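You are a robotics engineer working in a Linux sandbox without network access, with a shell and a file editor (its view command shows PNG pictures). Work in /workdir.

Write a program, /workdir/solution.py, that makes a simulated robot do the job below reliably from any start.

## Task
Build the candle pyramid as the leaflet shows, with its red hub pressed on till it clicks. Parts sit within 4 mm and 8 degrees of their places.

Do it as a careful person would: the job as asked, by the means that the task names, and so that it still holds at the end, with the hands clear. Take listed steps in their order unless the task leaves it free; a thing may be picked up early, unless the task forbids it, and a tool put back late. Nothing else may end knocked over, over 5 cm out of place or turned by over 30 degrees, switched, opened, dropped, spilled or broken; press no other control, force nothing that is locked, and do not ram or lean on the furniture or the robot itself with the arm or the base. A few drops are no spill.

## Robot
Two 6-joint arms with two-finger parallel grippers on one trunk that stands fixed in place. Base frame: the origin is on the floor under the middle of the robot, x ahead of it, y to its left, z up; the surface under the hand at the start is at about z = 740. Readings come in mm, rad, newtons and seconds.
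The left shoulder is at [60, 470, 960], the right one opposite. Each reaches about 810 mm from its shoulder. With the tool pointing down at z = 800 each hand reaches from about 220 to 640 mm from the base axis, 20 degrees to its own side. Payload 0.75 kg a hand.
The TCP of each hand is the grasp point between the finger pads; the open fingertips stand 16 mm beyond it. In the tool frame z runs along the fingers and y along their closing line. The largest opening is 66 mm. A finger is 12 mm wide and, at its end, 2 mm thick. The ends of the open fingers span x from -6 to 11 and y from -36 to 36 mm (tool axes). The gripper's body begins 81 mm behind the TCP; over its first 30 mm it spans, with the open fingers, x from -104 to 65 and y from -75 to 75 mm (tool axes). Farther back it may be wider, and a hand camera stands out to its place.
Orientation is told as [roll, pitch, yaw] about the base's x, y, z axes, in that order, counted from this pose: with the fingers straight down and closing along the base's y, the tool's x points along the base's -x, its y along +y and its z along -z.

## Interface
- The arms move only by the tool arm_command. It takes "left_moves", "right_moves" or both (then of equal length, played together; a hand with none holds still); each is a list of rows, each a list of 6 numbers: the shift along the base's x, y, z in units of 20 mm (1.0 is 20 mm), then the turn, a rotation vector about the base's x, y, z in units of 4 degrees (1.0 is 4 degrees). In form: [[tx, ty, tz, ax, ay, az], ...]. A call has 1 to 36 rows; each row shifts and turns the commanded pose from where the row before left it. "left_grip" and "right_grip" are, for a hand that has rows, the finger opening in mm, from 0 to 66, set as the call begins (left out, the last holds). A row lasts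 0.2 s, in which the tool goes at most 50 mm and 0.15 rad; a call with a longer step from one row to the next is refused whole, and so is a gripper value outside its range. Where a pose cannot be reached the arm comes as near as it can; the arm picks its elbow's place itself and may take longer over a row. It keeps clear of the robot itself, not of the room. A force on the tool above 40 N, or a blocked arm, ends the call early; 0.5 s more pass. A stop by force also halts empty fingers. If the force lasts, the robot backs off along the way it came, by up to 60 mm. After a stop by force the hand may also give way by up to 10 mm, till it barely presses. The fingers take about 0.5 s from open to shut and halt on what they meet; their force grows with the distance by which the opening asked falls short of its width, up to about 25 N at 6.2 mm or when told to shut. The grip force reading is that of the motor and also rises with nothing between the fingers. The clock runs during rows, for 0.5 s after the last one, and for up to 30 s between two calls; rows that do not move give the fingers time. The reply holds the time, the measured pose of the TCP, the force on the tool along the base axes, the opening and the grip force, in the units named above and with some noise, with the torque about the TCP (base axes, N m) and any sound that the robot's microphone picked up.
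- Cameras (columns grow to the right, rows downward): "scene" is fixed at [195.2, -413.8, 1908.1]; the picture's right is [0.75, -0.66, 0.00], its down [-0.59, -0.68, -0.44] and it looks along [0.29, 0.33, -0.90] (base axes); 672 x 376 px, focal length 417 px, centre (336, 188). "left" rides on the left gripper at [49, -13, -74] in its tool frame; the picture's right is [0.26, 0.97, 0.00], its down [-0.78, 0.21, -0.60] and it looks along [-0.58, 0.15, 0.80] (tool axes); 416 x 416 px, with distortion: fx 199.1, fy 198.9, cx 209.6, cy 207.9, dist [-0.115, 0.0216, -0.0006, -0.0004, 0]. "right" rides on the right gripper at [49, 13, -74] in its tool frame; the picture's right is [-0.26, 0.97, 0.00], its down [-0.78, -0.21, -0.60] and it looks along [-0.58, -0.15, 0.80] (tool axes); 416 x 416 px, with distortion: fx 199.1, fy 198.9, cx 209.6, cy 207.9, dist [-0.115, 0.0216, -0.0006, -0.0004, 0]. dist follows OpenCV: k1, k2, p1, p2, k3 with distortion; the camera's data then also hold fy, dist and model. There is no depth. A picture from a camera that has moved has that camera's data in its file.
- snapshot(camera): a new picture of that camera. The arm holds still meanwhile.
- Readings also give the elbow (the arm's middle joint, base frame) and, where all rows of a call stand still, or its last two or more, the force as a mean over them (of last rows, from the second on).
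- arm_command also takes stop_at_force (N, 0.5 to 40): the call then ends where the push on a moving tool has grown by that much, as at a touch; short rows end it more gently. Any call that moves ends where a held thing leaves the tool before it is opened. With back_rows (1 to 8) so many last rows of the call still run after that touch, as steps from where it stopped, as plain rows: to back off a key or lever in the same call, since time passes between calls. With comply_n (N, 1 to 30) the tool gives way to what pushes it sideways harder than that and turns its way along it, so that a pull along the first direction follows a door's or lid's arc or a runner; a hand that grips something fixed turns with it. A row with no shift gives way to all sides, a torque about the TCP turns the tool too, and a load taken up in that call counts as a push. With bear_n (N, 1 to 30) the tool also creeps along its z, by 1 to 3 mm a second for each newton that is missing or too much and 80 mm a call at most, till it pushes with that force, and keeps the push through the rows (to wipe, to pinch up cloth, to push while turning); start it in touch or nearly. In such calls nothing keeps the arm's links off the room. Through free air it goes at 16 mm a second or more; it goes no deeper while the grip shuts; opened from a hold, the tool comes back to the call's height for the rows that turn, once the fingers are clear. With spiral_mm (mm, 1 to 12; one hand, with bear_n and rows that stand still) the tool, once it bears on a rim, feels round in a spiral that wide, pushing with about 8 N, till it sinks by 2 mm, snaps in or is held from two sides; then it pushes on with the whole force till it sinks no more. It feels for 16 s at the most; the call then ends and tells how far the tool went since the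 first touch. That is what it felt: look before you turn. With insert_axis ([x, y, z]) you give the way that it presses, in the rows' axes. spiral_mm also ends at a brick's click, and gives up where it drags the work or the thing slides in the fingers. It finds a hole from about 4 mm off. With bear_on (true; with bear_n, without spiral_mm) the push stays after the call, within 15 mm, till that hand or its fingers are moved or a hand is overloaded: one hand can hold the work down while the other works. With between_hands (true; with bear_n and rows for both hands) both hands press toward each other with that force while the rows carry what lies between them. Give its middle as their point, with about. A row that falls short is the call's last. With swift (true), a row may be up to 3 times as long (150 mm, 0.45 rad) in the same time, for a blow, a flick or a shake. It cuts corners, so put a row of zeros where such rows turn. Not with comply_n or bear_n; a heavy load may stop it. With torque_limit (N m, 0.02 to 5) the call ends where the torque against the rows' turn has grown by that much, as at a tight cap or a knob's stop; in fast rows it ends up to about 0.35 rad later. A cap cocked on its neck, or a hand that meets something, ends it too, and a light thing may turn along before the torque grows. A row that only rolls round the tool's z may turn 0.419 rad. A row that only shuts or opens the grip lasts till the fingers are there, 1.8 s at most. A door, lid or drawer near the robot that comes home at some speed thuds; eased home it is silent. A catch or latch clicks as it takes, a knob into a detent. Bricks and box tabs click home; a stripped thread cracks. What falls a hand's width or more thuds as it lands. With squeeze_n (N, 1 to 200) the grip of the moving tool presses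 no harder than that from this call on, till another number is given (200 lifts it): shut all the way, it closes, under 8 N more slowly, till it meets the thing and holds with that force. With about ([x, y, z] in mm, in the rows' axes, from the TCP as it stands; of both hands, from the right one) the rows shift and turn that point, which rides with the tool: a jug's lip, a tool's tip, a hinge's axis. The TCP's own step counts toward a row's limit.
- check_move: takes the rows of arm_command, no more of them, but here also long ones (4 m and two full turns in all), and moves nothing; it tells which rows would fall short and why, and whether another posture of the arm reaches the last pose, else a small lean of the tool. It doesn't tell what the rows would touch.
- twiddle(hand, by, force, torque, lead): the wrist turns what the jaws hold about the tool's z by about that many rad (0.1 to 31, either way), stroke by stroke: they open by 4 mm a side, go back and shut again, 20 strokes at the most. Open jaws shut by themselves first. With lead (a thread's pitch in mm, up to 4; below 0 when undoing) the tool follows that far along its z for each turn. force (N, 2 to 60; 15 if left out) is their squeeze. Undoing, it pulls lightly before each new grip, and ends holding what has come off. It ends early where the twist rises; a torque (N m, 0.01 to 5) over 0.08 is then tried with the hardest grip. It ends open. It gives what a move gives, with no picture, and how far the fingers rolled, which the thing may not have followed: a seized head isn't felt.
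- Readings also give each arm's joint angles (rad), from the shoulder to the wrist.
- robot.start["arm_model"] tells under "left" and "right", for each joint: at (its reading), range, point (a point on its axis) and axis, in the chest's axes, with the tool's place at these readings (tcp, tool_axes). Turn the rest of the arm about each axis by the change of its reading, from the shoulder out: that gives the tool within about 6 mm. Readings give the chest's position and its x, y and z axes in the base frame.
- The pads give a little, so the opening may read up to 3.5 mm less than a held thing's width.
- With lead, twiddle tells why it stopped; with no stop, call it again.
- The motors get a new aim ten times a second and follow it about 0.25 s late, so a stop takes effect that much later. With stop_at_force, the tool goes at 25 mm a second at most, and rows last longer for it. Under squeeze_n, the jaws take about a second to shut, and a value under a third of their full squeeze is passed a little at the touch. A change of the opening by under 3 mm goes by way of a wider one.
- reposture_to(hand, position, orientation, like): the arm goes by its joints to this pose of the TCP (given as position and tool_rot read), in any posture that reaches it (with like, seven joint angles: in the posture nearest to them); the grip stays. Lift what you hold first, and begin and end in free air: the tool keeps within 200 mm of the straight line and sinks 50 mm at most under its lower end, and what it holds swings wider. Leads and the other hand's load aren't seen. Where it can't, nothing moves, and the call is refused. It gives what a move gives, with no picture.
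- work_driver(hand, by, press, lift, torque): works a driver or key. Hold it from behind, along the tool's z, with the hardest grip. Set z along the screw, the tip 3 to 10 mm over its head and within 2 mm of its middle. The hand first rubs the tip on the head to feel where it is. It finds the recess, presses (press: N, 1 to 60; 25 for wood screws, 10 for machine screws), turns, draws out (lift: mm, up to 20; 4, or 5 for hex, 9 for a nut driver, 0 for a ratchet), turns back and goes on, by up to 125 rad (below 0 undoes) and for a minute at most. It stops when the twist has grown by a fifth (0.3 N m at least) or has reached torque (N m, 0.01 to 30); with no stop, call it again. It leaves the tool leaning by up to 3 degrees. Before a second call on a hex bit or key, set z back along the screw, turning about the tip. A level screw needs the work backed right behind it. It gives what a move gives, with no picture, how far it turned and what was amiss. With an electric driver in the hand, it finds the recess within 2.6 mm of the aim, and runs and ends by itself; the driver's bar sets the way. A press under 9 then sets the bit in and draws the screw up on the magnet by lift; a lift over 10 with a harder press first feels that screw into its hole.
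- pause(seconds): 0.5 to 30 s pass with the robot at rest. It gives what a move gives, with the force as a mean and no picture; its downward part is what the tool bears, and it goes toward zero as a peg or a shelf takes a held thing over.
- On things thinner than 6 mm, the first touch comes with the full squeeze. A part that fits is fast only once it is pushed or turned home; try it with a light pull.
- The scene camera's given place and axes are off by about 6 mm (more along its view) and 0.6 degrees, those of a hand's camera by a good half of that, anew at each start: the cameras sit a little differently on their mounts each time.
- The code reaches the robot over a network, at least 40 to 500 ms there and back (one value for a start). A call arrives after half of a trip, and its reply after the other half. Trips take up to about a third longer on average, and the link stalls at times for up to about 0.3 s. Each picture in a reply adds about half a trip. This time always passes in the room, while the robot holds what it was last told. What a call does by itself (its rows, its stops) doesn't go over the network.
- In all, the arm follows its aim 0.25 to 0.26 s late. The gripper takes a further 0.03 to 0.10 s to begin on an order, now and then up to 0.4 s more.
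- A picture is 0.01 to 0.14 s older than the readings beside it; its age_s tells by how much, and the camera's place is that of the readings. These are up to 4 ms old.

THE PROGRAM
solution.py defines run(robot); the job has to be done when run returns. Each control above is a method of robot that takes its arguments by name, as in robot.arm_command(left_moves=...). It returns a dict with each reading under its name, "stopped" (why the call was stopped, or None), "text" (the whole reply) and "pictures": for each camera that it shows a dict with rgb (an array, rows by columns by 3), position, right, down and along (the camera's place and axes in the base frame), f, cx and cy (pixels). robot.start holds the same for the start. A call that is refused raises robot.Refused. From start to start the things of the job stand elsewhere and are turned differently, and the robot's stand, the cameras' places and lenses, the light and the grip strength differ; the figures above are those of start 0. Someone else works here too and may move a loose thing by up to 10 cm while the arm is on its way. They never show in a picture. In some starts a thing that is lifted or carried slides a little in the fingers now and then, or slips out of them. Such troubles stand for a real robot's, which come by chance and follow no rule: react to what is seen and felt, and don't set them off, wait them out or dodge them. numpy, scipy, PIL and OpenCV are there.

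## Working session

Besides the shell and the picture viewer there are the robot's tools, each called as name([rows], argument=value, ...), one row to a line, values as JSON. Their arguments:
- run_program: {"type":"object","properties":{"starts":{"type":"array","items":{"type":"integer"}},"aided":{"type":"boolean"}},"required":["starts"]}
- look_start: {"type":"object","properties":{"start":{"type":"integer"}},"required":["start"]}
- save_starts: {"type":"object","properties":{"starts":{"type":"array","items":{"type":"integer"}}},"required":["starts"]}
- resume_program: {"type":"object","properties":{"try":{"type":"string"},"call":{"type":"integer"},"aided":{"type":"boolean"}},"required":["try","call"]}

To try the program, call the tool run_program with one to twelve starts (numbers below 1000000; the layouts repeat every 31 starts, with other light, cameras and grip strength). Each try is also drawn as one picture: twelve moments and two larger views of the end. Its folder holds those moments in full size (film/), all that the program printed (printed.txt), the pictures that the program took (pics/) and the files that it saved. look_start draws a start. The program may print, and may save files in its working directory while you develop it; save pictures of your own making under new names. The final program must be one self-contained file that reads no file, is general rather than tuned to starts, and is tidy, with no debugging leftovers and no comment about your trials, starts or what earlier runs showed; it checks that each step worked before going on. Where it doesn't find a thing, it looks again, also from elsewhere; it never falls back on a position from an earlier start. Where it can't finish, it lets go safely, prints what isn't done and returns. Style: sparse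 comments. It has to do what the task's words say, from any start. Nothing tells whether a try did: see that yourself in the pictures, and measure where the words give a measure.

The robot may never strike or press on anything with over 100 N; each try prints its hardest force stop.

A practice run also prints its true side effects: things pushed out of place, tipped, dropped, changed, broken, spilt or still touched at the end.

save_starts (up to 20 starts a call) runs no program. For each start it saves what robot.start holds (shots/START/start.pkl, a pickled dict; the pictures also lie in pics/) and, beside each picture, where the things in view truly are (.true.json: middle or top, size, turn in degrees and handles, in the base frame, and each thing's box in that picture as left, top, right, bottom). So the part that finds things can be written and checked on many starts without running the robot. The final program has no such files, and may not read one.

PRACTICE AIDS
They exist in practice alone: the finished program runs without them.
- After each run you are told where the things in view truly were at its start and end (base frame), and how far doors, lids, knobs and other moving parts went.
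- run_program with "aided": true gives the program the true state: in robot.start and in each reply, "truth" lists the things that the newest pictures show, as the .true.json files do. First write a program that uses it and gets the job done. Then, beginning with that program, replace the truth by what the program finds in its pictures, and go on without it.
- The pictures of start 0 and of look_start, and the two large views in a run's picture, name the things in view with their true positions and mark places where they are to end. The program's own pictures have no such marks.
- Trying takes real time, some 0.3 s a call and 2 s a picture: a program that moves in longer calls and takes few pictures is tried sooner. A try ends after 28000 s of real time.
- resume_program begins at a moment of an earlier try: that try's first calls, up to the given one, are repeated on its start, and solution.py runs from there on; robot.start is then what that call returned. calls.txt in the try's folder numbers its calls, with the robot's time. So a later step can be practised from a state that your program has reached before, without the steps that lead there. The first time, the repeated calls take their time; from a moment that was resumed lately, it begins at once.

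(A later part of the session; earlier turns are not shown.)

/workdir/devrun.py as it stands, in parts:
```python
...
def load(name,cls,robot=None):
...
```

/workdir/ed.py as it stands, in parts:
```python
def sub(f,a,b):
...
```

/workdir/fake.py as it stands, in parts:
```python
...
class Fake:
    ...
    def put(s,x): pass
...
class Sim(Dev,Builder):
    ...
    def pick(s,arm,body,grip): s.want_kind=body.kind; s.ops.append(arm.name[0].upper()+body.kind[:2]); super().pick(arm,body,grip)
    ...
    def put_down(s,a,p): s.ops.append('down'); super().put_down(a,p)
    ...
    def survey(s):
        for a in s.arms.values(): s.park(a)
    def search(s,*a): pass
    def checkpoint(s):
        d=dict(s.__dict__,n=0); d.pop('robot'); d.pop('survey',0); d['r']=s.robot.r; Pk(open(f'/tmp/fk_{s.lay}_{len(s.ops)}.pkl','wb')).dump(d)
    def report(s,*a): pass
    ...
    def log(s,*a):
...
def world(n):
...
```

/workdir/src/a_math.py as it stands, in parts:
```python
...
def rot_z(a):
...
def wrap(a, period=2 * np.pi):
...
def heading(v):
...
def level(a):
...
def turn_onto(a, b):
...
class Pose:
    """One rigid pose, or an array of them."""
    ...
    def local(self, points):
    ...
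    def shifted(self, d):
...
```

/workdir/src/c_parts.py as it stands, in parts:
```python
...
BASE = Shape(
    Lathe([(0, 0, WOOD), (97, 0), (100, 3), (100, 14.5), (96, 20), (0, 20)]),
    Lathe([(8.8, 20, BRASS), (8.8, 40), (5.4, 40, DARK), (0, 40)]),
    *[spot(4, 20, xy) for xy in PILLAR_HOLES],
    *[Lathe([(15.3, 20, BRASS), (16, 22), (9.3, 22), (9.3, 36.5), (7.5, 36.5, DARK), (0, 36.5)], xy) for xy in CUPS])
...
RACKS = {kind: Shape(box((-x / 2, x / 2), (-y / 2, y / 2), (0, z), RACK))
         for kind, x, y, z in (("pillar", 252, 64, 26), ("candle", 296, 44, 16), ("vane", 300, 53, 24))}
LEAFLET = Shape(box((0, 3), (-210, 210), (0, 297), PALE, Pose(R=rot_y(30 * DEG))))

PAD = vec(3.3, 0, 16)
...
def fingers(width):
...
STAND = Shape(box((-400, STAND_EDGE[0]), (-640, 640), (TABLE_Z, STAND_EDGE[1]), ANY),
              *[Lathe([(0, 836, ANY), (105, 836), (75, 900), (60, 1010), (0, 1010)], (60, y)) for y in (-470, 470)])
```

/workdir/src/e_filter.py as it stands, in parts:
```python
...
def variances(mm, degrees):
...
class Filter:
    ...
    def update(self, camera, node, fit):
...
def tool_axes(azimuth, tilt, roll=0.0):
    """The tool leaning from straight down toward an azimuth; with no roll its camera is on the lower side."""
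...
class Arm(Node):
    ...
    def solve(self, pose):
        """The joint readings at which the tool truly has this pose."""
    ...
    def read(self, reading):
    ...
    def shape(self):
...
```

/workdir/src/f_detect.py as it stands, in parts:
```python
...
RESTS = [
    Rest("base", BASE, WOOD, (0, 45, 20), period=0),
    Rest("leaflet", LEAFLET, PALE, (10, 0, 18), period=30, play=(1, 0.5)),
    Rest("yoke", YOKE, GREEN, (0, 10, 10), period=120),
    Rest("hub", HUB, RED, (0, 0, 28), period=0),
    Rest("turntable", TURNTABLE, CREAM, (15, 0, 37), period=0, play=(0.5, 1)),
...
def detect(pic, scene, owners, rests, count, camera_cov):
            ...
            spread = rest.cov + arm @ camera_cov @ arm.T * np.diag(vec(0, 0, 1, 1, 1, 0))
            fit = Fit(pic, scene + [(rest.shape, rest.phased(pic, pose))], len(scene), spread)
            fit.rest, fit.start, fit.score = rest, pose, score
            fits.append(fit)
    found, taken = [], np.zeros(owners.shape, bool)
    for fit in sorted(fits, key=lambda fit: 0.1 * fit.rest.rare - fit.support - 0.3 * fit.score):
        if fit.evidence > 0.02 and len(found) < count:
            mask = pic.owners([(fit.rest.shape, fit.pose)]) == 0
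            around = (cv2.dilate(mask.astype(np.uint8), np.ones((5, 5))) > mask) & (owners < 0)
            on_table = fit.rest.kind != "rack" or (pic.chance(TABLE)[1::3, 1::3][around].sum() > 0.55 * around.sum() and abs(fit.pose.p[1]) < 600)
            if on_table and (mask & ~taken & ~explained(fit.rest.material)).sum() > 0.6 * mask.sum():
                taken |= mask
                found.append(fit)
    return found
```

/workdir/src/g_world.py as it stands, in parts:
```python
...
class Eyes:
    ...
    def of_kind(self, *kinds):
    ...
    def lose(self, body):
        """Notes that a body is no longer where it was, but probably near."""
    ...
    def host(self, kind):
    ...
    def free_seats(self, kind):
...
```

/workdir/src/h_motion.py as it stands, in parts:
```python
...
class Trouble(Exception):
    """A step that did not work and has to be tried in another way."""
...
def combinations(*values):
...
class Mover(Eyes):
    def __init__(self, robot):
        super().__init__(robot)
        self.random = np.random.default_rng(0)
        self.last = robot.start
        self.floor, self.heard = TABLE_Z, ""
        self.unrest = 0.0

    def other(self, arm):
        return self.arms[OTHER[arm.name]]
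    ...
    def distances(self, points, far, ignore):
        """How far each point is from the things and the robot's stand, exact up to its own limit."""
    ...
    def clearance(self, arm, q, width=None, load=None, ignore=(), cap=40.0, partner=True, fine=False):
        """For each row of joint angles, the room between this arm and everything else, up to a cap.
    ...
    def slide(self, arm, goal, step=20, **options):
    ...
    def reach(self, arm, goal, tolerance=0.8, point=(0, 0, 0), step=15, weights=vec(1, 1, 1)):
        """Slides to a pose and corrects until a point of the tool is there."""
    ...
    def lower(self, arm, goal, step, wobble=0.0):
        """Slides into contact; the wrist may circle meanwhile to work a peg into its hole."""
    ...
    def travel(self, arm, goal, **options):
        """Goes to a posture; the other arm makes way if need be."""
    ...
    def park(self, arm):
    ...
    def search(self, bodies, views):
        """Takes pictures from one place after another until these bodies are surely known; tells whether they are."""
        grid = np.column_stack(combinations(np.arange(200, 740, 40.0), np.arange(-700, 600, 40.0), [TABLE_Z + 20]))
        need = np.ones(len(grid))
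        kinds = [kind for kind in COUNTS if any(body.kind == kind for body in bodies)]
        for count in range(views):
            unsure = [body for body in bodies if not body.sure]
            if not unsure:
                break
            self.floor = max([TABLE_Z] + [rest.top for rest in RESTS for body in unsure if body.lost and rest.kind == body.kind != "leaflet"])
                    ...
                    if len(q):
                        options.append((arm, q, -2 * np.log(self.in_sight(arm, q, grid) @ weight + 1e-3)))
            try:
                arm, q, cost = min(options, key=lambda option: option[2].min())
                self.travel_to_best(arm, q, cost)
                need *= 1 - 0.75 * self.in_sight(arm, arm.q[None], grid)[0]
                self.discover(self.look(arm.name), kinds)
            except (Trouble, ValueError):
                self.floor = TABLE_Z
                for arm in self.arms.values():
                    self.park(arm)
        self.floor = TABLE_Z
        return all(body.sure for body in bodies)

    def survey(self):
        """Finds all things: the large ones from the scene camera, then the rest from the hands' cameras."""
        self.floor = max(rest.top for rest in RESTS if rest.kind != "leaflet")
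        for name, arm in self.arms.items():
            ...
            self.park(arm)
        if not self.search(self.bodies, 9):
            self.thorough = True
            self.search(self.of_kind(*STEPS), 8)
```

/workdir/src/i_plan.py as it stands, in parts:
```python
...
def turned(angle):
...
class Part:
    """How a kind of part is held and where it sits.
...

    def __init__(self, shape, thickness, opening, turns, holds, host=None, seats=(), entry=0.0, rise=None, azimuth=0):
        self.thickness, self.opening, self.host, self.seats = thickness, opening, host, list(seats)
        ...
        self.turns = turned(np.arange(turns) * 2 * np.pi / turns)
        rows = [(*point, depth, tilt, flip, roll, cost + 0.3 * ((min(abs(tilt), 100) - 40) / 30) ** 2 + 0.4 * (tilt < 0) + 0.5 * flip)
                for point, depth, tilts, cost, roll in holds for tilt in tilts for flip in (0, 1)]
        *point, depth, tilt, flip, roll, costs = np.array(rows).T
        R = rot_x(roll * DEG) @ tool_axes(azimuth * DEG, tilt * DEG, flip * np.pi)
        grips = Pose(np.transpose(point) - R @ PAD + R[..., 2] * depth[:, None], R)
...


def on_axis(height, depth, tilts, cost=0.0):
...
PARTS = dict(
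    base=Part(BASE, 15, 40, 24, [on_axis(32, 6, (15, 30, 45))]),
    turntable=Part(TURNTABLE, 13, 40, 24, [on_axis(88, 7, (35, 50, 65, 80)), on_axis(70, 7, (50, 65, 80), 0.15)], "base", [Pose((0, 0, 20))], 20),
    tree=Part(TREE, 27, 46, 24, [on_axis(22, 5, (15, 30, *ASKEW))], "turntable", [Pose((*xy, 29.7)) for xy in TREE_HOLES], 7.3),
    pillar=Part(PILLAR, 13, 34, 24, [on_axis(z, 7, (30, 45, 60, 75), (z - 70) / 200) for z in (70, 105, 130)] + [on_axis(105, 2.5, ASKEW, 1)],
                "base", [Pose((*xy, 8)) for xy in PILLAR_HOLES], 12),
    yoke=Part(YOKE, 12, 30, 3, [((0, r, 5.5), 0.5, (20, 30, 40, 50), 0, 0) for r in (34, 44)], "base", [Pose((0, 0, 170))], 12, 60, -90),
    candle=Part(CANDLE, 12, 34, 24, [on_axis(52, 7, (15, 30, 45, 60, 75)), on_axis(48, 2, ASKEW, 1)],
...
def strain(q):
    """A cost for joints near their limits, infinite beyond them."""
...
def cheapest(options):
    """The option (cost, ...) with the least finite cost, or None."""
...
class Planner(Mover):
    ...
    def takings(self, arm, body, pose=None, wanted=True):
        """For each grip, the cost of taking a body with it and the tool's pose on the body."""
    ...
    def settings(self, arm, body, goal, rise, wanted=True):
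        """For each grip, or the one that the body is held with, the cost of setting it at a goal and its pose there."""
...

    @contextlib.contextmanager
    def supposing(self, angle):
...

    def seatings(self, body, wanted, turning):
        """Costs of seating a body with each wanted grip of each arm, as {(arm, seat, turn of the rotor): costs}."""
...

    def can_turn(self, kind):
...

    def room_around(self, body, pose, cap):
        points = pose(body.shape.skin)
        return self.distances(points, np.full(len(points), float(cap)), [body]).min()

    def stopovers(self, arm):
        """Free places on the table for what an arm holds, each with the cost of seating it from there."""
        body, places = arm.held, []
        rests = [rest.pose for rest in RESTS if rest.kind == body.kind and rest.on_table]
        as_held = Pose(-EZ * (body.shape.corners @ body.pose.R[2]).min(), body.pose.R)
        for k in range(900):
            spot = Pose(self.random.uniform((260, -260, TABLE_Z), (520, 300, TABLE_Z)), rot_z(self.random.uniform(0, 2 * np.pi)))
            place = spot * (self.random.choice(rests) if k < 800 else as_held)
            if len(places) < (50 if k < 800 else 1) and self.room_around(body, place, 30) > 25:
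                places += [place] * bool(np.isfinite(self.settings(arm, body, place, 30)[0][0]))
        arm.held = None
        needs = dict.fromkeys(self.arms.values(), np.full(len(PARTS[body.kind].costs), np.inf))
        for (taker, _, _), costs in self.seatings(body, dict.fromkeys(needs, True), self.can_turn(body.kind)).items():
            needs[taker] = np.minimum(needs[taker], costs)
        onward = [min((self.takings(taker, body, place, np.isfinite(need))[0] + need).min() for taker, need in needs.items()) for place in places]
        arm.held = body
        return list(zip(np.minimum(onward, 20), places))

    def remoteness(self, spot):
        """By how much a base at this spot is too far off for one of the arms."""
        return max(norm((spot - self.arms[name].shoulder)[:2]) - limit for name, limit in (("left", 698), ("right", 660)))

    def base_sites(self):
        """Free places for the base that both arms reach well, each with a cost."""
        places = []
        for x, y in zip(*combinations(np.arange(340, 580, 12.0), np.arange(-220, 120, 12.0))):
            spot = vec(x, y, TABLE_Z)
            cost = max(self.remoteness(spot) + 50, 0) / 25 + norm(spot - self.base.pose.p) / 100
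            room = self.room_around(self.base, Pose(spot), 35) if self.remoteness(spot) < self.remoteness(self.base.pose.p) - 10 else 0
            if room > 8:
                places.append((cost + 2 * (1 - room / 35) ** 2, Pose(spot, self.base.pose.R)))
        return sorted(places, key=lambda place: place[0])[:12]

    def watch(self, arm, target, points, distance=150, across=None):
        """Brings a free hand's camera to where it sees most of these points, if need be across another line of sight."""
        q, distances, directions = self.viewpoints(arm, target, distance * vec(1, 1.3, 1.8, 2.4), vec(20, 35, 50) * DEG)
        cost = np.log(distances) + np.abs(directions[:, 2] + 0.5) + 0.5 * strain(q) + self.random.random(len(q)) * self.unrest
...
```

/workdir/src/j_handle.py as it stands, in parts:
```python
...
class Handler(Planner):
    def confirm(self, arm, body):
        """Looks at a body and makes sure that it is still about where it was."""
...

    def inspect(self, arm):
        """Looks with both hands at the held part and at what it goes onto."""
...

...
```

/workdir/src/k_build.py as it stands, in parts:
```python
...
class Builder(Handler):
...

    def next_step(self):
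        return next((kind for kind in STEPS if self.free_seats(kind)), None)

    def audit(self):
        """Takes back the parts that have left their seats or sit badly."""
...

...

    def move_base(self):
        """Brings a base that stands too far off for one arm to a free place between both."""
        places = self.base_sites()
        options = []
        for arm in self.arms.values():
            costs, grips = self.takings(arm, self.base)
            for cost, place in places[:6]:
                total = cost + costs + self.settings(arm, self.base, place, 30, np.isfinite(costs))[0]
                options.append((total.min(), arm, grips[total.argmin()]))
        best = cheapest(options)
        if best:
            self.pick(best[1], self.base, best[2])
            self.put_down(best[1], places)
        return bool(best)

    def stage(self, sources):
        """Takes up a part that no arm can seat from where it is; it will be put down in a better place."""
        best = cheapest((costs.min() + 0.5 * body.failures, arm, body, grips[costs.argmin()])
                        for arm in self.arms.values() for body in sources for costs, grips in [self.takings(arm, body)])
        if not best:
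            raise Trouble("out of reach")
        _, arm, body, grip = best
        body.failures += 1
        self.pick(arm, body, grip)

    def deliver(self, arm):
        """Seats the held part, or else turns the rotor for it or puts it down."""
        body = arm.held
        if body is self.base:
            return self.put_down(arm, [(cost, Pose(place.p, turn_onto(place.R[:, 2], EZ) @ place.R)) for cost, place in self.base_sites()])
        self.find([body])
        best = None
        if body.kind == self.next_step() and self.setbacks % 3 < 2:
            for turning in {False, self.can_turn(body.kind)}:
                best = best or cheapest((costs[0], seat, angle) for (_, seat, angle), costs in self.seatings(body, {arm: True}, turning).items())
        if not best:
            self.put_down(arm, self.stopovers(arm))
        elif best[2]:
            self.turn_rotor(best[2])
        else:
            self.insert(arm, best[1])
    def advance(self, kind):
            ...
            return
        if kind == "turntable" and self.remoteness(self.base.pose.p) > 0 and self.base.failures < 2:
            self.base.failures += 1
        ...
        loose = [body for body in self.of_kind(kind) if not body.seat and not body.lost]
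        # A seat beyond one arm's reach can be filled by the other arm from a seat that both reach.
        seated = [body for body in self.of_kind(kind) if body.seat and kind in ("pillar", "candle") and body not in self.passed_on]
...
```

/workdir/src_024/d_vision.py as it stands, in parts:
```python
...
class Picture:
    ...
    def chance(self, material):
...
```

View /workdir/v/a.png

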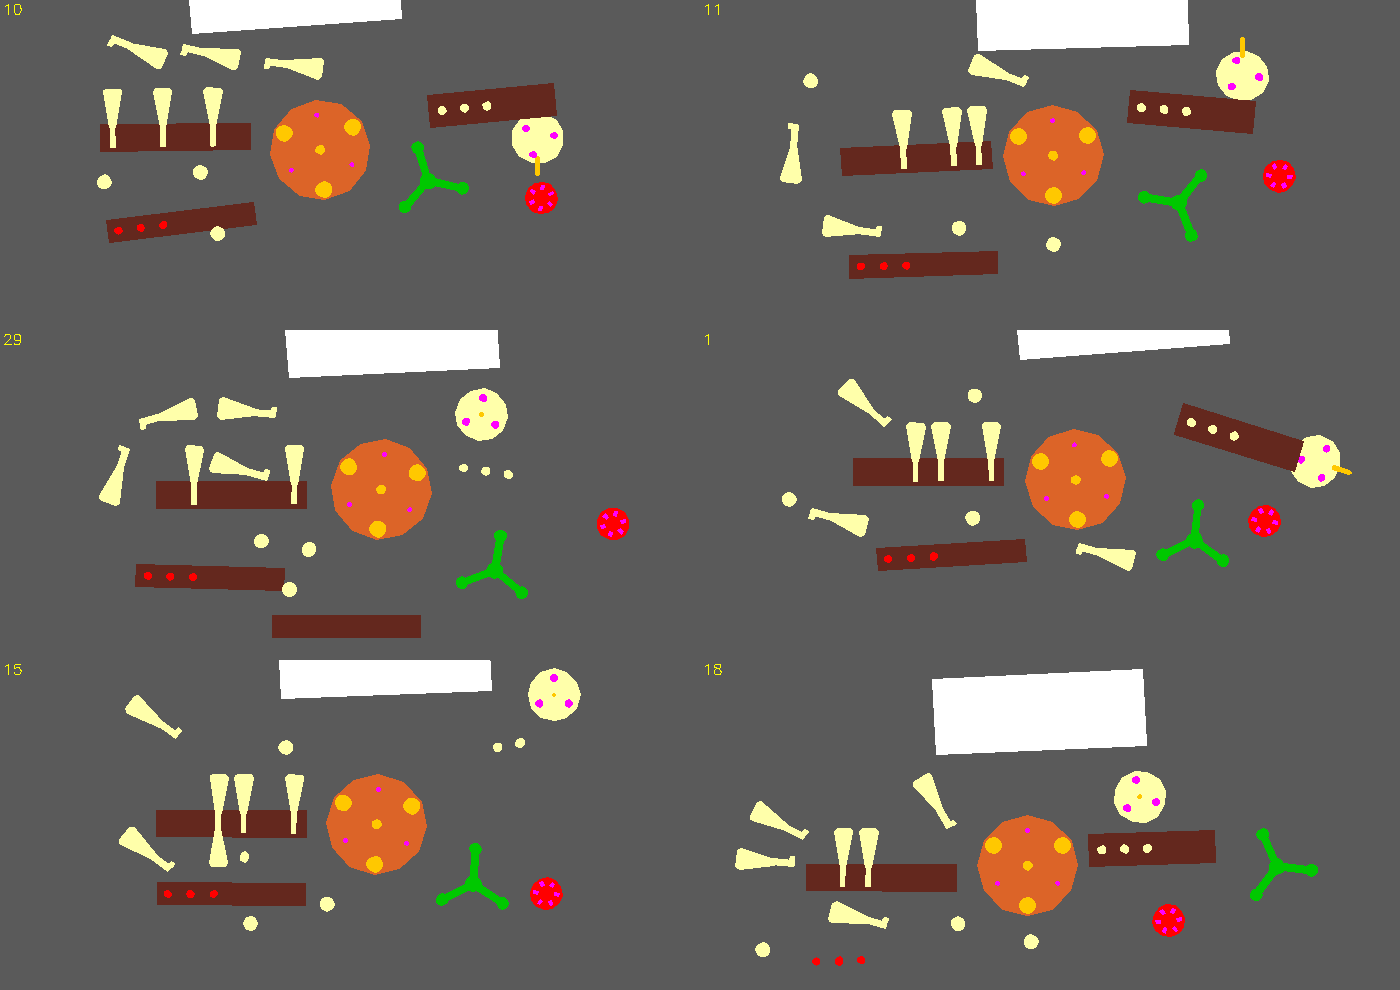

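View /workdir/runs/028_start175/film.png

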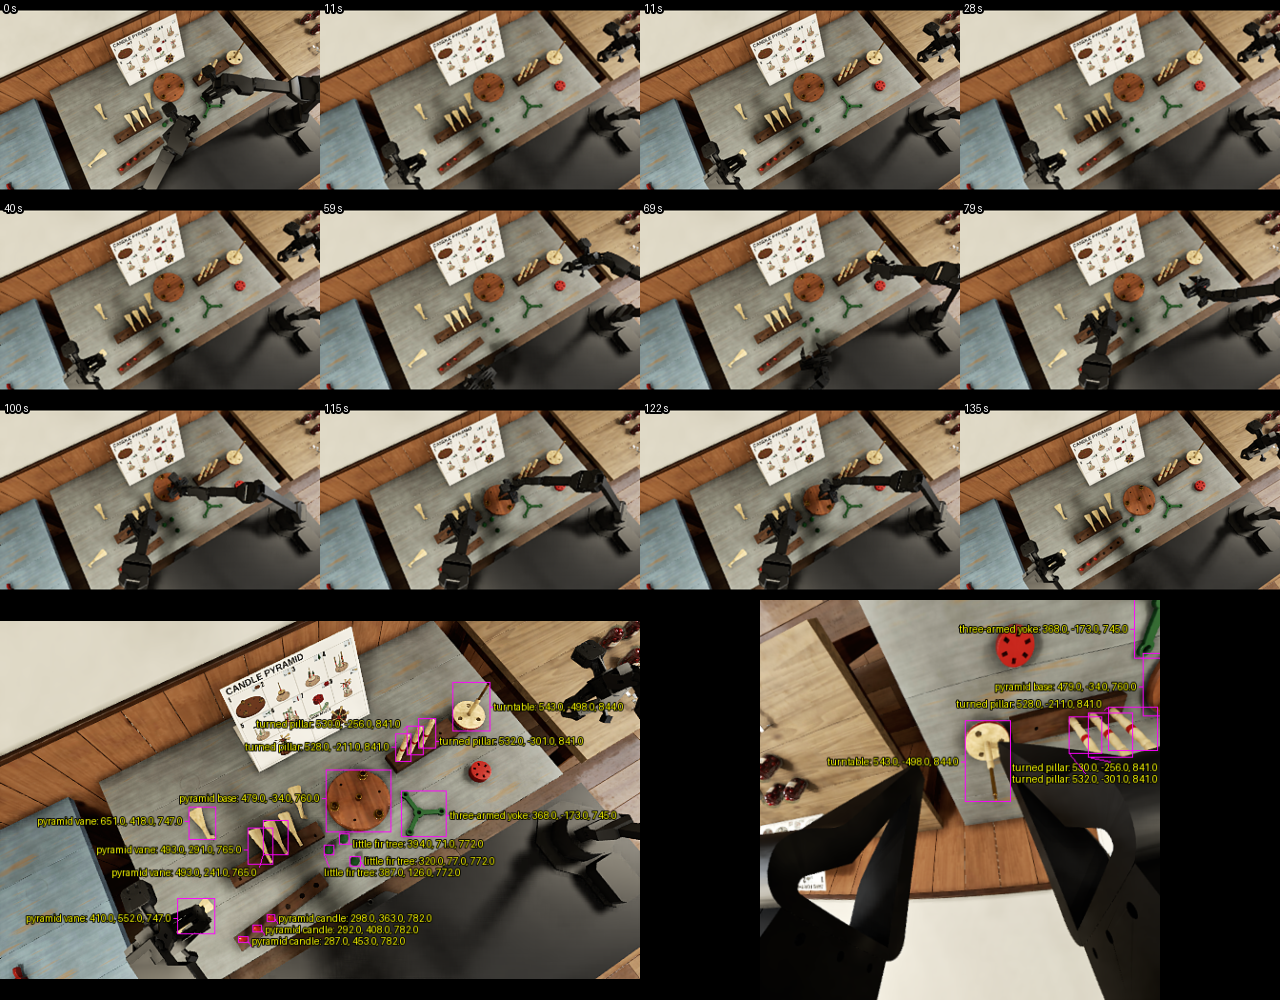

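```bash
cd /workdir; cp -r src src_bak1; cat > e1.py <<'EOF'
from ed import sub
# racks
sub('src/f_detect.py','''            around = (cv2.dilate(mask.astype(np.uint8), np.ones((5, 5))) > mask) & (owners < 0)
            on_table = fit.rest.kind != "rack" or (pic.chance(TABLE)[1::3, 1::3][around].sum() > 0.55 * around.sum() and abs(fit.pose.p[1]) < 600)
''','''            beside = np.array([shape is STAND for shape, _ in scene] + [True])[owners]
            around = (cv2.dilate(mask.astype(np.uint8), np.ones((5, 5))) > mask) & beside
            table = pic.chance(TABLE)[1::3, 1::3] * (owners < 0)
            on_table = fit.rest.kind != "rack" or (table[around].sum() > 0.6 * around.sum() and abs(fit.pose.p[1]) < 600)
''')
sub('src/c_parts.py','''LEAFLET = ''','''ROW_MIDDLES = dict(pillar=-55.3, candle=-80.0)
LEAFLET = ''')
sub('src/h_motion.py','''            self.search(self.of_kind(*STEPS), 8)
''','''            self.search(self.of_kind(*STEPS), 8)
        self.place_racks()
        known = [body.pose(body.shape.corners)[:, :2] for body in self.bodies if body.sure]
        if known:
            self.table = ConvexHull(np.vstack(known)).equations

    def place_racks(self):
        """A row of pillars or candles tells where its rack is, even where little of the rack shows."""
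        for kind, middle in ROW_MIDDLES.items():
            row = sorted((body.pose.p * (1, 1, 0) for body in self.of_kind(kind) if body.sure), key=lambda p: -p[1])
            if len(row) == 3 and abs(norm(row[2] - row[0]) - 90) < 8:
                pose = Pose(row[1] + EZ * TABLE_Z, rot_z(heading(row[2] - row[0]))) * Pose((-middle, 0, 0))
                rack = min(self.of_kind("rack"), key=lambda rack: rack.trust - (rack.shape is RACKS[kind]) - 2 * (norm(rack.pose.p - pose.p) < 70))
                if rack.lost or rack.shape is not RACKS[kind] or norm(rack.pose.p - pose.p) > 12:
                    self.log("rack placed", kind, rack.pose.p.round(), pose.p.round(), rack.trust)  #DEV
                    rack.put(None, pose, variances((5, 5, 1), (0.3, 0.3, 2)))
                    rack.shape, rack.trust = RACKS[kind], 0.4
''')
sub('src/h_motion.py','''        self.unrest = 0.0
''','''        self.unrest = 0.0
        self.table = np.zeros((1, 3))
''')
sub('src/h_motion.py','''        if not self.search(self.bodies, 9):
''','''        self.search(self.of_kind("base", "leaflet", *STEPS), 9)
        self.search(self.bodies, 2)
        if not all(body.sure for body in self.of_kind(*STEPS)):
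''')
sub('src/h_motion.py','''until these bodies are surely known; tells whether they are."""''','''until these bodies are surely known."""''')
sub('src/h_motion.py','''        self.floor = TABLE_Z
        return all(body.sure for body in bodies)
''','''        self.floor = TABLE_Z
''')
# parts
sub('src/i_plan.py','entry=0.0, rise=None, azimuth=0):','entry=0.0, rise=None, azimuths=(0,)):')
sub('src/i_plan.py','''(*point, depth, tilt, flip, roll, cost + 0.3 * ((min(abs(tilt), 100) - 40) / 30) ** 2 + 0.4 * (tilt < 0) + 0.5 * flip)
                for point, depth, tilts, cost, roll in holds for tilt in tilts for flip in (0, 1)]
        *point, depth, tilt, flip, roll, costs = np.array(rows).T
''','''(*point, depth, tilt, flip, roll, azimuth, cost) for point, depth, tilts, cost, roll in holds
                for tilt, flip, azimuth in itertools.product(tilts, (0, 1), azimuths)]
        *point, depth, tilt, flip, roll, azimuth, costs = np.array(rows).T
        costs += 0.3 * ((np.minimum(np.abs(tilt), 100) - 40) / 30) ** 2 + 0.4 * (tilt < 0) + 0.5 * flip
''')
sub('src/i_plan.py','base=Part(BASE, 15, 40, 24, [on_axis(32, 6, (15, 30, 45))]),','base=Part(BASE, 15, 40, 3, [on_axis(32, 6, (15, 30, 45))], azimuths=range(0, 120, 15)),')
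sub('src/i_plan.py','12, 60, -90),','12, 60, [-90]),')
s=open('src/i_plan.py').read()
a=s.index('    @contextlib.contextmanager'); b=s.index('    def seatings')
s=s[:a]+'''    def taking(self, bodies):
        """The easiest way to take up one of these bodies, as (cost, arm, body, grip)."""
        return cheapest((costs.min() + 0.5 * body.failures, arm, body, grips[costs.argmin()])
                        for arm in self.arms.values() for body in bodies for costs, grips in [self.takings(arm, body)])

    @contextlib.contextmanager
    def supposing(self, angle=0.0, due=None, gone=()):
        """Plans as if the rotor were turned, the pyramid built up to a body that is due, or some bodies gone."""
        states = [dict(vars(body)) for body in self.bodies]
        self.rotor.local = turned(angle) * self.rotor.local
        for body in gone:
            body.shape = None
        for kind in STEPS[:STEPS.index(due.kind) + (due.kind == "vane")] if due else ():
            for body, seat in zip([body for body in self.of_kind(kind) if not body.seat and body is not due], self.free_seats(kind)):
                body.parent, body.local, body.seat = self.host(kind), seat, seat
        try:
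            yield
        finally:
            for body, state in zip(self.bodies, states):
                vars(body).update(state)

    def next_step(self):
        return next((kind for kind in STEPS if self.free_seats(kind)), None)

    def loose(self, *kinds):
        return [body for body in self.of_kind(*kinds) if not body.seat and not body.lost]

    def blocker(self, body):
        """The loose part that keeps both hands from this one, if there is one."""
        others = sorted(set(self.loose(*STEPS)) - {body}, key=lambda other: norm(other.pose(other.shape.centre) - body.pose.p))
        for k, other in enumerate(others[:5]):
            with self.supposing(gone=others[:k + 1]):
                if self.taking([body]):
                    return other
        return None

'''+s[b:]
a=s.index('    def room_around'); b=s.index('    def watch')
s=s[:a]+'''    def room_around(self, body, pose, cap):
        """The room between a body at this pose and the other things; none beyond the part of the table that they span."""
        points = pose(body.shape.skin)
        if (points[:, :2] @ self.table[:, :2].T + self.table[:, 2]).max() > 10:
            return 0.0
        return self.distances(points, np.full(len(points), float(cap)), [body]).min()

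    def stopovers(self, arm):
        """Free places on the table for what an arm holds, each with the cost of seating it from there."""
        body, places = arm.held, []
        due = None if body.kind == self.next_step() else body
        rests = [rest.pose for rest in RESTS if rest.kind == body.kind and rest.on_table]
        natural = [rest.pose for rest in RESTS if rest.kind == body.kind and rest.on_table and not rest.rare]
        as_held = [Pose(-EZ * (body.shape.corners @ body.pose.R[2]).min(), body.pose.R)]

        @contextlib.contextmanager
        def later():
            with self.supposing(due=due):
                arm.held = None
                yield
                arm.held = body

        needs = dict.fromkeys(self.arms.values(), np.full(len(PARTS[body.kind].costs), np.inf))
        with later():
            for (taker, _, _), costs in self.seatings(body, dict.fromkeys(needs, True), self.can_turn(body.kind)).items():
                needs[taker] = np.minimum(needs[taker], costs)
        for poses in (natural, rests, as_held):
            for _ in range(1500):
                spot = Pose(self.random.uniform((250, -400, TABLE_Z), (560, 560, TABLE_Z)), rot_z(self.random.uniform(0, 2 * np.pi)))
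                place = spot * self.random.choice(poses) if poses else spot
                room = self.room_around(body, place, 50)
                if room > 22 and np.isfinite(self.settings(arm, body, place, 30)[0][0]):
                    with later():
                        onward = min((self.takings(taker, body, place, np.isfinite(need))[0] + need).min() for taker, need in needs.items())
                        if not np.isfinite(onward):
                            onward = 10 + min(10, *(self.takings(taker, body, place)[0].min() for taker in needs))
                    places.append((onward - room / 50, place))
                    if len(places) > 150 or sum(cost < 9 for cost, _ in places) > 14:
                        break
            if places:
                break
        return places

    def site_cost(self, pose):
        """How awkward it is for the two arms to build on a base that stands here."""
        left, right = (norm((pose.p - self.arms[name].shoulder)[:2]) for name in HANDS)
        askew = abs(wrap(heading(pose.R[:, 0]) - 30 * DEG, 120 * DEG))
        return max(left - 560, 0) / 50 + max(right - 590, 0) / 40 + max(askew - 15 * DEG, 0) / (12 * DEG)

    def base_sites(self):
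        """The best free places for the base, each with a cost."""
        places = []
        for x, y in zip(*combinations(np.arange(340, 600, 10.0), np.arange(-220, 140, 10.0))):
            place = Pose((x, y, TABLE_Z), rot_z(30 * DEG))
            room = self.room_around(self.base, place, 40)
            if room > 10:
                places.append((self.site_cost(place) + 2 * (1 - room / 40) ** 2, place))
        return sorted(places, key=lambda place: place[0])[:12]

    def dragging(self, body):
        """A way to press on a flat part with shut fingers and draw it to where it can be taken, as (cost, arm, pose, shift)."""
        x, azimuth, tilt, roll = combinations(np.arange(5, 106, 10.0), np.arange(-90, 91, 10) * DEG, np.arange(0, 71, 10) * DEG, (0, np.pi))
        R = tool_axes(azimuth, tilt, roll)
        tips = np.column_stack([np.where(roll, 8.05, -1.5), 0 * x, 0 * x + PAD[2]])
        touch = Pose(body.pose(x[:, None] * EX + 4.8 * EZ) + EZ * np.where(x < 40, 5, 1.3)[:, None], R) * Pose(-tips)
        options = []
        for shift in level(np.arange(0, 360, 20) * DEG) * 55:
            moved = [body.pose.shifted(shift * share) for share in (0, 0.3, 0.6, 1)]
            rooms = [self.room_around(body, pose, 20) for pose in moved]
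            if min(rooms[1:]) >= min(rooms[0], 4):
                onward = min(self.takings(arm, body, moved[-1])[0].min() for arm in self.arms.values())
                for arm in self.arms.values() if np.isfinite(onward) else ():
                    q = np.array([arm.solve(touch.shifted(step)) for step in (-4 * EZ, 25 * EZ, shift / 2, shift)])
                    cost = strain(q).max(0) + np.abs(x - 70) / 40 + tilt + roll / 4 + onward - rooms[-1] / 10
                    best = np.argsort(cost)[:40]
                    best = best[np.isfinite(cost[best])]
                    for k in best:
                        if self.clearance(arm, q[1:, k], 0, False, [body], 12, False).min() > 1:
                            options.append((cost[k], arm, touch[k], shift))
                            break
        return cheapest(options)

'''+s[b:]
open('src/i_plan.py','w').write(s)

sub('src/j_handle.py','''    def inspect(self, arm):''','''    def drag(self, arm, body, touch, shift):
        """Draws a flat part over the table under the tips of the shut fingers."""
        self.tag = "drag"  #DEV
        on_body = body.pose.inv() * touch
        self.travel(arm, arm.solve(touch.shifted(25 * EZ)), **{arm.name + "_grip": 20})
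        self.confirm(arm, body)
        self.grip(arm, 0)
        self.reach(arm, (body.pose * on_body).shifted(8 * EZ), 2)
        pressing = (body.pose * on_body).shifted(-5 * EZ)
        self.lower(arm, pressing, 2)
        self.log("pressing", arm.force, arm.pose.p - pressing.p)  #DEV
        self.lower(arm, pressing.shifted(shift), 3)
        self.log("dragged", arm.force, arm.pose.p - pressing.p)  #DEV
        self.slide(arm, arm.pose.shifted(40 * EZ), 8, free=False)
        body.local = body.local.shifted(shift)
        self.lose(body)

    def inspect(self, arm):''')

s=open('src/k_build.py').read()
a=s.index('    def next_step'); b=s.index('    def audit'); s=s[:a]+s[b:]
a=s.index('    def move_base'); b=s.index('    def deliver')
s=s[:a]+'''    def move_base(self):
        """Brings a base that stands awkwardly for the arms to a better place; tells whether it did."""
        places = [place for place in self.base_sites() if place[0] < self.site_cost(self.base.pose) - 1.5]
        self.log("site", self.base.pose.p.round(), self.site_cost(self.base.pose), [(round(float(c), 1), p.p[:2]) for c, p in places[:1]])  #DEV
        options = []
        for arm in self.arms.values() if places else ():
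            costs, grips = self.takings(arm, self.base)
            for cost, place in places[:6]:
                total = cost + costs + self.settings(arm, self.base, place, 30, np.isfinite(costs))[0]
                options.append((total.min(), arm, grips[total.argmin()]))
        best = cheapest(options)
        if best:
            self.base.failures += 1
            self.pick(best[1], self.base, best[2])
            self.put_down(best[1], places)
        return bool(best)

    def fetch(self, taking):
        _, arm, body, grip = taking
        body.failures += 1
        self.pick(arm, body, grip)

    def clear_ground(self, kind):
        """Takes up a later part that the growing pyramid would put out of reach; tells whether there was one."""
        for body in self.loose(*STEPS[STEPS.index(kind) + 1:]):
            with self.supposing(due=body):
                reachable = body.failures > 1 or self.taking([body])
            taking = not reachable and self.taking([body])
            if taking:
                self.fetch(taking)
                return True
        return False

    def stage(self, sources):
        """Shifts a part that no arm can seat from where it is, or else what lies in its way."""
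        taking = self.taking(sources) or self.taking([other for other in map(self.blocker, sources) if other])
        if taking:
            return self.fetch(taking)
        for body in sources:
            way = body.kind == "vane" and self.dragging(body)
            if way:
                return self.drag(way[1], body, *way[2:])
        raise Trouble("out of reach")

'''+s[b:]
s=s.replace('''[(cost, Pose(place.p, turn_onto(place.R[:, 2], EZ) @ place.R)) for cost, place in self.base_sites()])''','''self.base_sites())''')
a=s.index('        if kind == "turntable" and self.remoteness'); b=s.index('        # A seat beyond')
s=s[:a]+'''        if kind == "turntable" and self.base.failures < 2 and self.move_base():
            return
        if kind in ("turntable", "pillar", "yoke", "hub") and not any(body.seat for body in self.of_kind(kind)) and self.clear_ground(kind):
            return
        loose = self.loose(kind)
'''+s[b:]
open('src/k_build.py','w').write(s)

sub('fake.py','''        for a in s.arms.values(): s.park(a)
''','''        for a in s.arms.values(): s.park(a)
        s.place_racks(); s.table=ConvexHull(np.vstack([b.pose(b.shape.corners)[:,:2] for b in s.bodies if b.sure])).equations
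    def drag(s,arm,body,*a): s.ops.append('DRAG'); s.want_kind='vane'; super().drag(arm,body,*a); body.local=Pose((*body.local.p[:2],z0[body]),body.local.R); body.trust=.8
''')
sub('fake.py','''    def drag(s,arm,body,*a): s.ops''','''    def drag(s,arm,body,*a): z0={body:body.local.p[2]}; s.ops''')
EOF
python e1.py; cat ev3.py | head -30; python - <<'EOF'
from dev import *
for n in (12,13,15,26,10,29):
    W=pickle.load(open(f'shots/{n}/world.pkl','rb'))
    print(n,[(k[:3],s,*x[0][:2].round().astype(int).tolist()) for k,s,x in W])
    T=json.load(open(glob.glob(f'shots/{n}/pics/*scene*.true.json')[0])); T=T['things'] if isinstance(T,dict) else T
    print('  ',[(t['name'].split()[-1],*np.round(t['centre']).astype(int).tolist()) for t in T])
EOF
```

```text
"ev3.py run_dirs: survey result against all truth seen"
from devrun import *
for run in sys.argv[1:]:
    run=os.path.basename(run.rstrip('/'))
    f=min(glob.glob(f'runs/{run}/ck_*.pkl'),key=lambda f:int(f.split('_')[-1][:-4])); M=load(f,Builder)
    T={}
    for e in stream(run):
        if e[0]=='pic': continue
        if e[0]!='start' and 0: break
        for t in e[2].get('truth') or []: T.setdefault((t['name'],*np.round(np.array(t['centre'])/5)),t)
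    errs=[];out=[]
    for t in T.values():
        k=t['name'].split()[-1]; c=np.array(t['centre'])
        d=[b.pose(b.shape.centre)-c for b in M.of_kind(k) if not b.lost]
        if not d: out.append('NO '+k); continue
        d=min(d,key=norm); errs.append((k,d))
    m=np.median([d for k,d in errs],0)
    print(run,int(run.split('start')[1])%31,'t%.0f'%M.last['time'],len(T),'bias',m.round(0),out,[(k,(d-m).round().tolist()) for k,d in errs if norm(d-m)>(6 if k!='yoke' else 22)],'unsure',[(b.kind,round(float(b.trust),2)) for b in M.bodies if not b.sure],'THOROUGH'*M.thorough)
12 [('bas', 0, 532, -120), ('lea', 1, 685, -86), ('yok', 2, 357, -335), ('hub', 3, 363, -474), ('tur', 4, 646, -445), ('rac', 10, 320, 181), ('rac', 11, 464, 187), ('rac', 9, 542, -393), ('pil', None, 469, 61), ('pil', 5, 542, -293), ('pil', 5, 542, -338), ('tre', 6, 353, 26), ('tre', 6, 629, 89), ('tre', 6, 383, 153), ('can', 7, 319, 219), ('can', 7, 316, 309), ('can', None, 0, 0), ('van', 8, 555, 298), ('van', 8, 452, 165), ('van', 8, 376, -127), ('van', 8, 450, 63), ('van', 8, 453, 215), ('van', 8, 488, 371)]
   [('base', 528, -118, 760), ('turntable', 642, -442, 844), ('tree', 381, 153, 772), ('candle', 315, 309, 782), ('tree', 625, 90, 772), ('candle', 316, 264, 782), ('tree', 351, 27, 772), ('candle', 317, 219, 782), ('pillar', 538, -290, 841), ('pillar', 538, -335, 841), ('pillar', 538, -380, 841), ('yoke', 337, -330, 745), ('vane', 594, 329, 747), ('vane', 448, 399, 747), ('vane', 503, 213, 765), ('vane', 502, 163, 765)]
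13 [('bas', 0, 497, -87), ('lea', 1, 677, -90), ('yok', 2, 320, -326), ('hub', 3, 330, -520), ('tur', 4, 601, -470), ('rac', 10, 318, 129), ('rac', 11, 465, 189), ('rac', 9, 539, -392), ('pil', None, 466, 67), ('pil', 5, 538, -337), ('pil', 5, 537, -292), ('tre', 6, 343, -137), ('tre', 6, 336, -199), ('tre', 6, 390, 146), ('can', 7, 308, 254), ('can', 7, 313, 209), ('can', 7, 318, 164), ('van', 8, 685, 220), ('van', 8, 454, 317), ('van', 8, 282, 396), ('van', 8, 592, 390), ('van', 8, 452, 66), ('van', 8, 456, 115)]
   [('base', 502, -86, 760), ('turntable', 654, -464, 835), ('tree', 390, 146, 772), ('candle', 308, 254, 782), ('tree', 348, -137, 772), ('candle', 313, 209, 782), ('tree', 342, -198, 772), ('candle', 318, 165, 782), ('pillar', 542, -290, 841), ('pillar', 544, -335, 841), ('pillar', 545, -380, 841), ('yoke', 343, -328, 745), ('vane', 508, 315, 765), ('vane', 646, 413, 747), ('vane', 334, 396, 747), ('vane', 643, 247, 747)]
15 [('bas', 0, 472, -102), ('lea', 1, 732, -122), ('yok', 2, 353, -296), ('hub', 3, 334, -441), ('tur', 4, 731, -457), ('rac', 10, 333, 188), ('rac', 11, 473, 188), ('rac', None, 0, 0), ('pil', 5, 404, 163), ('pil', 5, 627, -345), ('pil', 5, 636, -390), ('tre', 6, 313, -4), ('tre', 6, 274, 150), ('tre', 6, 626, 79), ('can', 7, 333, 224), ('can', 7, 333, 270), ('can', 7, 333, 316), ('van', 8, 388, 314), ('van', 8, 461, 215), ('van', 8, 654, 300), ('van', 8, 460, 63), ('van', 8, 461, 164), ('van', 8, 498, 216)]
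   [('base', 469, -99, 760), ('turntable', 731, -457, 835), ('tree', 274, 150, 772), ('candle', 328, 315, 782), ('tree', 310, -3, 772), ('candle', 328, 270, 782), ('tree', 626, 79, 772), ('candle', 328, 225, 782), ('pillar', 615, -295, 841), ('pillar', 624, -339, 841), ('pillar', 632, -383, 841), ('yoke', 369, -294, 745), ('vane', 413, 355, 747), ('vane', 678, 344, 747), ('vane', 508, 215, 765), ('vane', 508, 165, 765)]
26 [('bas', 0, 430, 14), ('lea', 1, 665, -34), ('yok', 2, 296, -181), ('hub', 3, 439, -338), ('tur', 4, 606, -445), ('rac', 10, 261, 320), ('rac', 11, 419, 292), ('rac', 9, 561, -298), ('pil', 5, 569, -244), ('pil', 5, 562, -288), ('pil', None, 556, -217), ('tre', 6, 347, 165), ('tre', 6, 249, 20), ('tre', 6, 262, -56), ('can', 7, 243, 448), ('can', 7, 256, 359), ('can', 7, 249, 404), ('van', 8, 361, 330), ('van', 8, 407, 167), ('van', 8, 406, 267), ('van', 8, 589, 436), ('van', 8, 699, 349), ('van', 8, 550, 225)]
   [('base', 428, 14, 760), ('turntable', 639, -467, 835), ('tree', 346, 164, 772), ('candle', 244, 447, 782), ('tree', 249, 20, 772), ('candle', 250, 402, 782), ('tree', 261, -56, 772), ('candle', 257, 358, 782), ('pillar', 573, -199, 841), ('pillar', 565, -244, 841), ('pillar', 558, -288, 841), ('yoke', 297, -197, 745), ('vane', 538, 442, 747), ('vane', 652, 368, 747), ('vane', 597, 240, 747), ('vane', 458, 265, 765)]
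10 [('bas', 0, 501, 11), ('lea', 1, 749, 56), ('yok', 2, 439, -206), ('hub', 3, 405, -432), ('tur', 4, 537, -425), ('rac', 10, 356, 288), ('rac', 11, 526, 300), ('rac', 9, 590, -333), ('pil', 5, 580, -233), ('pil', 5, 589, -323), ('pil', 5, 585, -278), ('tre', 6, 437, 442), ('tre', 6, 456, 251), ('tre', 6, 334, 216), ('can', 7, 340, 414), ('can', 7, 345, 369), ('can', 7, 351, 324), ('van', 8, 702, 280), ('van', 8, 720, 425), ('van', 8, 513, 325), ('van', 8, 515, 225), ('van', 8, 513, 425), ('van', 8, 675, 115)]
   [('base', 498, 12, 760), ('turntable', 490, -423, 835), ('tree', 454, 251, 772), ('candle', 338, 414, 782), ('tree', 435, 442, 772), ('candle', 343, 369, 782), ('tree', 332, 217, 772), ('candle', 349, 325, 782), ('pillar', 577, -232, 841), ('pillar', 581, -276, 841), ('pillar', 586, -321, 841), ('yoke', 433, -221, 745), ('vane', 562, 425, 765), ('vane', 697, 377, 747), ('vane', 563, 325, 765), ('vane', 666, 65, 747)]
29 [('bas', 0, 482, -111), ('lea', 1, 716, -138), ('yok', 2, 320, -338), ('hub', 3, 413, -575), ('tur', 4, 631, -312), ('rac', 10, 306, 231), ('rac', 10, 208, -43), ('rac', 11, 471, 187), ('pil', 5, 525, -276), ('pil', 5, 512, -365), ('pil', 5, 518, -321), ('tre', 6, 379, 128), ('tre', 6, 362, 33), ('tre', 6, 282, 72), ('can', 7, 309, 355), ('can', 7, 308, 310), ('can', 7, 307, 265), ('van', 8, 459, 62), ('van', 8, 635, 106), ('van', 8, 459, 263), ('van', 8, 510, 121), ('van', 8, 560, 402), ('van', 8, 615, 364)]
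   [('base', 479, -108, 760), ('turntable', 629, -308, 844), ('tree', 280, 73, 772), ('candle', 306, 358, 782), ('tree', 376, 130, 772), ('candle', 305, 313, 782), ('tree', 359, 35, 772), ('candle', 304, 268, 782), ('pillar', 522, -273, 841), ('pillar', 516, -317, 841), ('pillar', 509, -362, 841), ('yoke', 335, -338, 745), ('vane', 508, 421, 747), ('vane', 508, 265, 765), ('vane', 626, 317, 747), ('vane', 521, 173, 747)]
```

```bash
cd /workdir; python - <<'EOF'
from dev import *
def fix(n,ch):
    f=f'shots/{n}/world.pkl'; W=pickle.load(open(f,'rb'))
    for i,(j,xy) in ch.items():
        k,s,(p,R)=W[j]; W[i]=(k,s,(np.array([*xy,p[2]]),R))
    pickle.dump(W,open(f,'wb'))
fix(12,{8:(9,(542,-383)),16:(14,(317,264))})
fix(13,{8:(9,(539,-382))})
fix(15,{8:(9,(618,-301)),22:(18,(461,115))})
fix(26,{10:(9,(577,-200))})
EOF
(timeout 570 python fake.py 0 1 2 3 4 5 6 7 > /tmp/f1.txt 2>&1 &) ; timeout 570 python fake.py 10 11 29 8 9 16 20 27 > /tmp/f2.txt 2>&1; sleep 5; cat /tmp/f1.txt /tmp/f2.txt
```

```text
The pyramid is built.
0 Lba down Rtu Ltr Ltr T100 Ltr Rpi Rpi Rpi Ryo Lca Rca Lca Lca Rhu Lva Lva Lva Lva T40 Lva Lva down Lva down Lva down Lva down Lva | base moved 63 calls 402 pics 306 t 1063 cpu 64
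vane: no free way; trying again
vane: no free way; trying again
vane: no free way; trying again
vane: no free way; trying again
vane: no free way; trying again
vane: no free way; trying again
vane: no free way; trying again
vane: no free way; trying again
The pyramid is built.
1 Rtu Ltr Rtr Lva down T120 Ltr Rpi Rpi Rpi Ryo Rca Lca Lca Rhu Rva Lva down Lva down Rva Lva down Lva down Rva Lva down T-60 Rva Lva down Lva down down Lva down Lva down T-40 Rva Rva Lva down Lva down Lva down T-140 T-60 Rva Rva Rva | base moved 0 calls 536 pics 349 t 1397 cpu 197
The pyramid is built.
2 Rtu Ltr Rtr Ltr Rpi Rpi Rpi Ryo Lca Rca Lca Lca Rhu Lva Lva Lva T-60 Lva Lva Lva down T-60 Lva | base moved 0 calls 354 pics 282 t 974 cpu 43
The pyramid is built.
3 Lba down Rtu Ltr T40 Ltr Ltr down Ltr Rpi Rpi Rpi Ryo Lca Rca Lca Lca Rhu Lva Lva Lva Lva Lva Lva | base moved 19 calls 353 pics 285 t 951 cpu 45
The pyramid is built.
10 Lba down Rtu Ltr Ltr T-20 Ltr Rpi Rpi Rpi Ryo Lca Rca Lca Lca Rhu Lva Lva Lva Lva down Lva Lva down Lva down T40 Lva DRAG Lva down Lva | base moved 74 calls 409 pics 307 t 1103 cpu 69
vane: no free way; trying again
The pyramid is built.
11 Rtu Rtr Ltr T80 Ltr Rpi Rpi Rpi Ryo Lca Lca Rca Lca Rhu Lva T100 Lva T80 Lva Lva down down Lva Lva down T-100 T-20 Lva DRAG T-140 T-60 Lva | base moved 0 calls 418 pics 304 t 1125 cpu 66
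The pyramid is built.
29 Rtu Rtr Ltr Rtr Rpi Rpi Rpi Ryo Lca Lca Rca Lca Rhu Lva Lva down Rva Lva down Rva Lva down T-80 Rva Lva down Rva DRAG Lva down Rva | base moved 0 calls 406 pics 304 t 1145 cpu 97
vane: no free way; trying again
The pyramid is built.
8 Rva down Rtu Rtr Rtr Ltr Rpi Rpi Rpi Ryo Lca Lca Rca Rhu Rva Lva down Rva Lva down T-40 Rva Lva down Lva down down Rva Lva down Rva Rva down Rva | base moved 0 calls 412 pics 301 t 1160 cpu 139
The pyramid is built.
9 Rtu Ltr Ltr T80 Ltr Rpi Rpi Rpi Ryo Lca Rca Lca Lca Rhu Lva Lva Lva T40 Lva Lva down Lva Rva down Rva | base moved 0 calls 368 pics 288 t 1000 cpu 46
The pyramid is built.
16 Rtu Rtr Ltr T40 Ltr Rpi Rpi Rpi Ryo Lca Rca Lca Lca Rhu Lva Lva T-20 Lva Rva Lva down T-60 Lva Rva down Rva | base moved 0 calls 381 pics 291 t 1055 cpu 53
The pyramid is built.
20 Rba down Rtu Rtr Ltr T40 Ltr Rpi Rpi Rpi Ryo Lca Lca Rca Lca Rhu Lva Lva T-20 Lva T-20 Lva T-60 Lva Lva down Lva | base moved 118 calls 380 pics 294 t 1015 cpu 35
```

```bash
cd /workdir; pkill -f fake.py; ls /tmp/fk_0_* | tr '\n' ' '; V=1 python fake.py 0:22 | grep -v 'at grip\|closed\|lifted' | cut -c1-150 | head -40
```

```text
/tmp/fk_0_0.pkl /tmp/fk_0_10.pkl /tmp/fk_0_11.pkl /tmp/fk_0_12.pkl /tmp/fk_0_13.pkl /tmp/fk_0_14.pkl /tmp/fk_0_15.pkl /tmp/fk_0_16.pkl /tmp/fk_0_17.pkl /tmp/fk_0_18.pkl /tmp/fk_0_19.pkl /tmp/fk_0_2.pkl /tmp/fk_0_20.pkl /tmp/fk_0_21.pkl /tmp/fk_0_22.pkl /tmp/fk_0_23.pkl /tmp/fk_0_24.pkl /tmp/fk_0_25.pkl /tmp/fk_0_26.pkl /tmp/fk_0_27.pkl /tmp/fk_0_28.pkl /tmp/fk_0_29.pkl /tmp/fk_0_3.pkl /tmp/fk_0_30.pkl /tmp/fk_0_31.pkl /tmp/fk_0_4.pkl /tmp/fk_0_5.pkl /tmp/fk_0_6.pkl /tmp/fk_0_7.pkl /tmp/fk_0_8.pkl /tmp/fk_0_9.pkl 0 vane []
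7 put down vane 11.16 [583. 427. 756.] 36.0
13 vane []
19 put down vane 11.29 [597. 272. 756.] 36.0
25 vane []
31 put down vane 11.11 [565. 411. 756.] 36.0
37 vane []
43 put down vane 1.79 [376. 249. 756.] 36.0
49 vane [(3.87, 'left', 0)]
49 take [376. 249. 756.] 35.99 grip [3. 0. 5.] 30.0
67 sits vane after 1 [-0.09  0.11 -3.18] 0.04 0.4
The pyramid is built.
0:22 Lba down Rtu Ltr Ltr T100 Ltr Rpi Rpi Rpi Ryo Lca Rca Lca Lca Rhu Lva Lva Lva Lva T40 Lva Lva down Lva down Lva down Lva down Lva | base moved 0 
```

```bash
cd /workdir; ls -t /tmp/fk_4_* | head -3;  ls -t /tmp/fk_27_* | head -3; ls -t /tmp/fk_1_* | tr '\n' ' '; V=1 timeout 200 python fake.py 4 | grep -v 'at grip\|closed\|lifted' | cut -c1-150 | head -60
```

```text
/tmp/fk_4_24.pkl
/tmp/fk_4_23.pkl
/tmp/fk_4_22.pkl
/tmp/fk_27_24.pkl
/tmp/fk_27_23.pkl
/tmp/fk_27_22.pkl
/tmp/fk_1_53.pkl /tmp/fk_1_52.pkl /tmp/fk_1_51.pkl /tmp/fk_1_50.pkl /tmp/fk_1_49.pkl /tmp/fk_1_48.pkl /tmp/fk_1_47.pkl /tmp/fk_1_46.pkl /tmp/fk_1_45.pkl /tmp/fk_1_44.pkl /tmp/fk_1_43.pkl /tmp/fk_1_42.pkl /tmp/fk_1_41.pkl /tmp/fk_1_40.pkl /tmp/fk_1_39.pkl /tmp/fk_1_38.pkl /tmp/fk_1_37.pkl /tmp/fk_1_36.pkl /tmp/fk_1_35.pkl /tmp/fk_1_34.pkl /tmp/fk_1_33.pkl /tmp/fk_1_32.pkl /tmp/fk_1_31.pkl /tmp/fk_1_30.pkl /tmp/fk_1_29.pkl /tmp/fk_1_28.pkl /tmp/fk_1_27.pkl /tmp/fk_1_26.pkl /tmp/fk_1_25.pkl /tmp/fk_1_24.pkl /tmp/fk_1_23.pkl /tmp/fk_1_22.pkl /tmp/fk_1_21.pkl /tmp/fk_1_20.pkl /tmp/fk_1_19.pkl /tmp/fk_1_18.pkl /tmp/fk_1_17.pkl /tmp/fk_1_16.pkl /tmp/fk_1_15.pkl /tmp/fk_1_14.pkl /tmp/fk_1_13.pkl /tmp/fk_1_12.pkl /tmp/fk_1_11.pkl /tmp/fk_1_10.pkl /tmp/fk_1_9.pkl /tmp/fk_1_8.pkl /tmp/fk_1_7.pkl /tmp/fk_1_6.pkl /tmp/fk_1_5.pkl /tmp/fk_1_4.pkl /tmp/fk_1_3.pkl /tmp/fk_1_2.pkl /tmp/fk_1_1.pkl /tmp/fk_1_0.pkl 
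```

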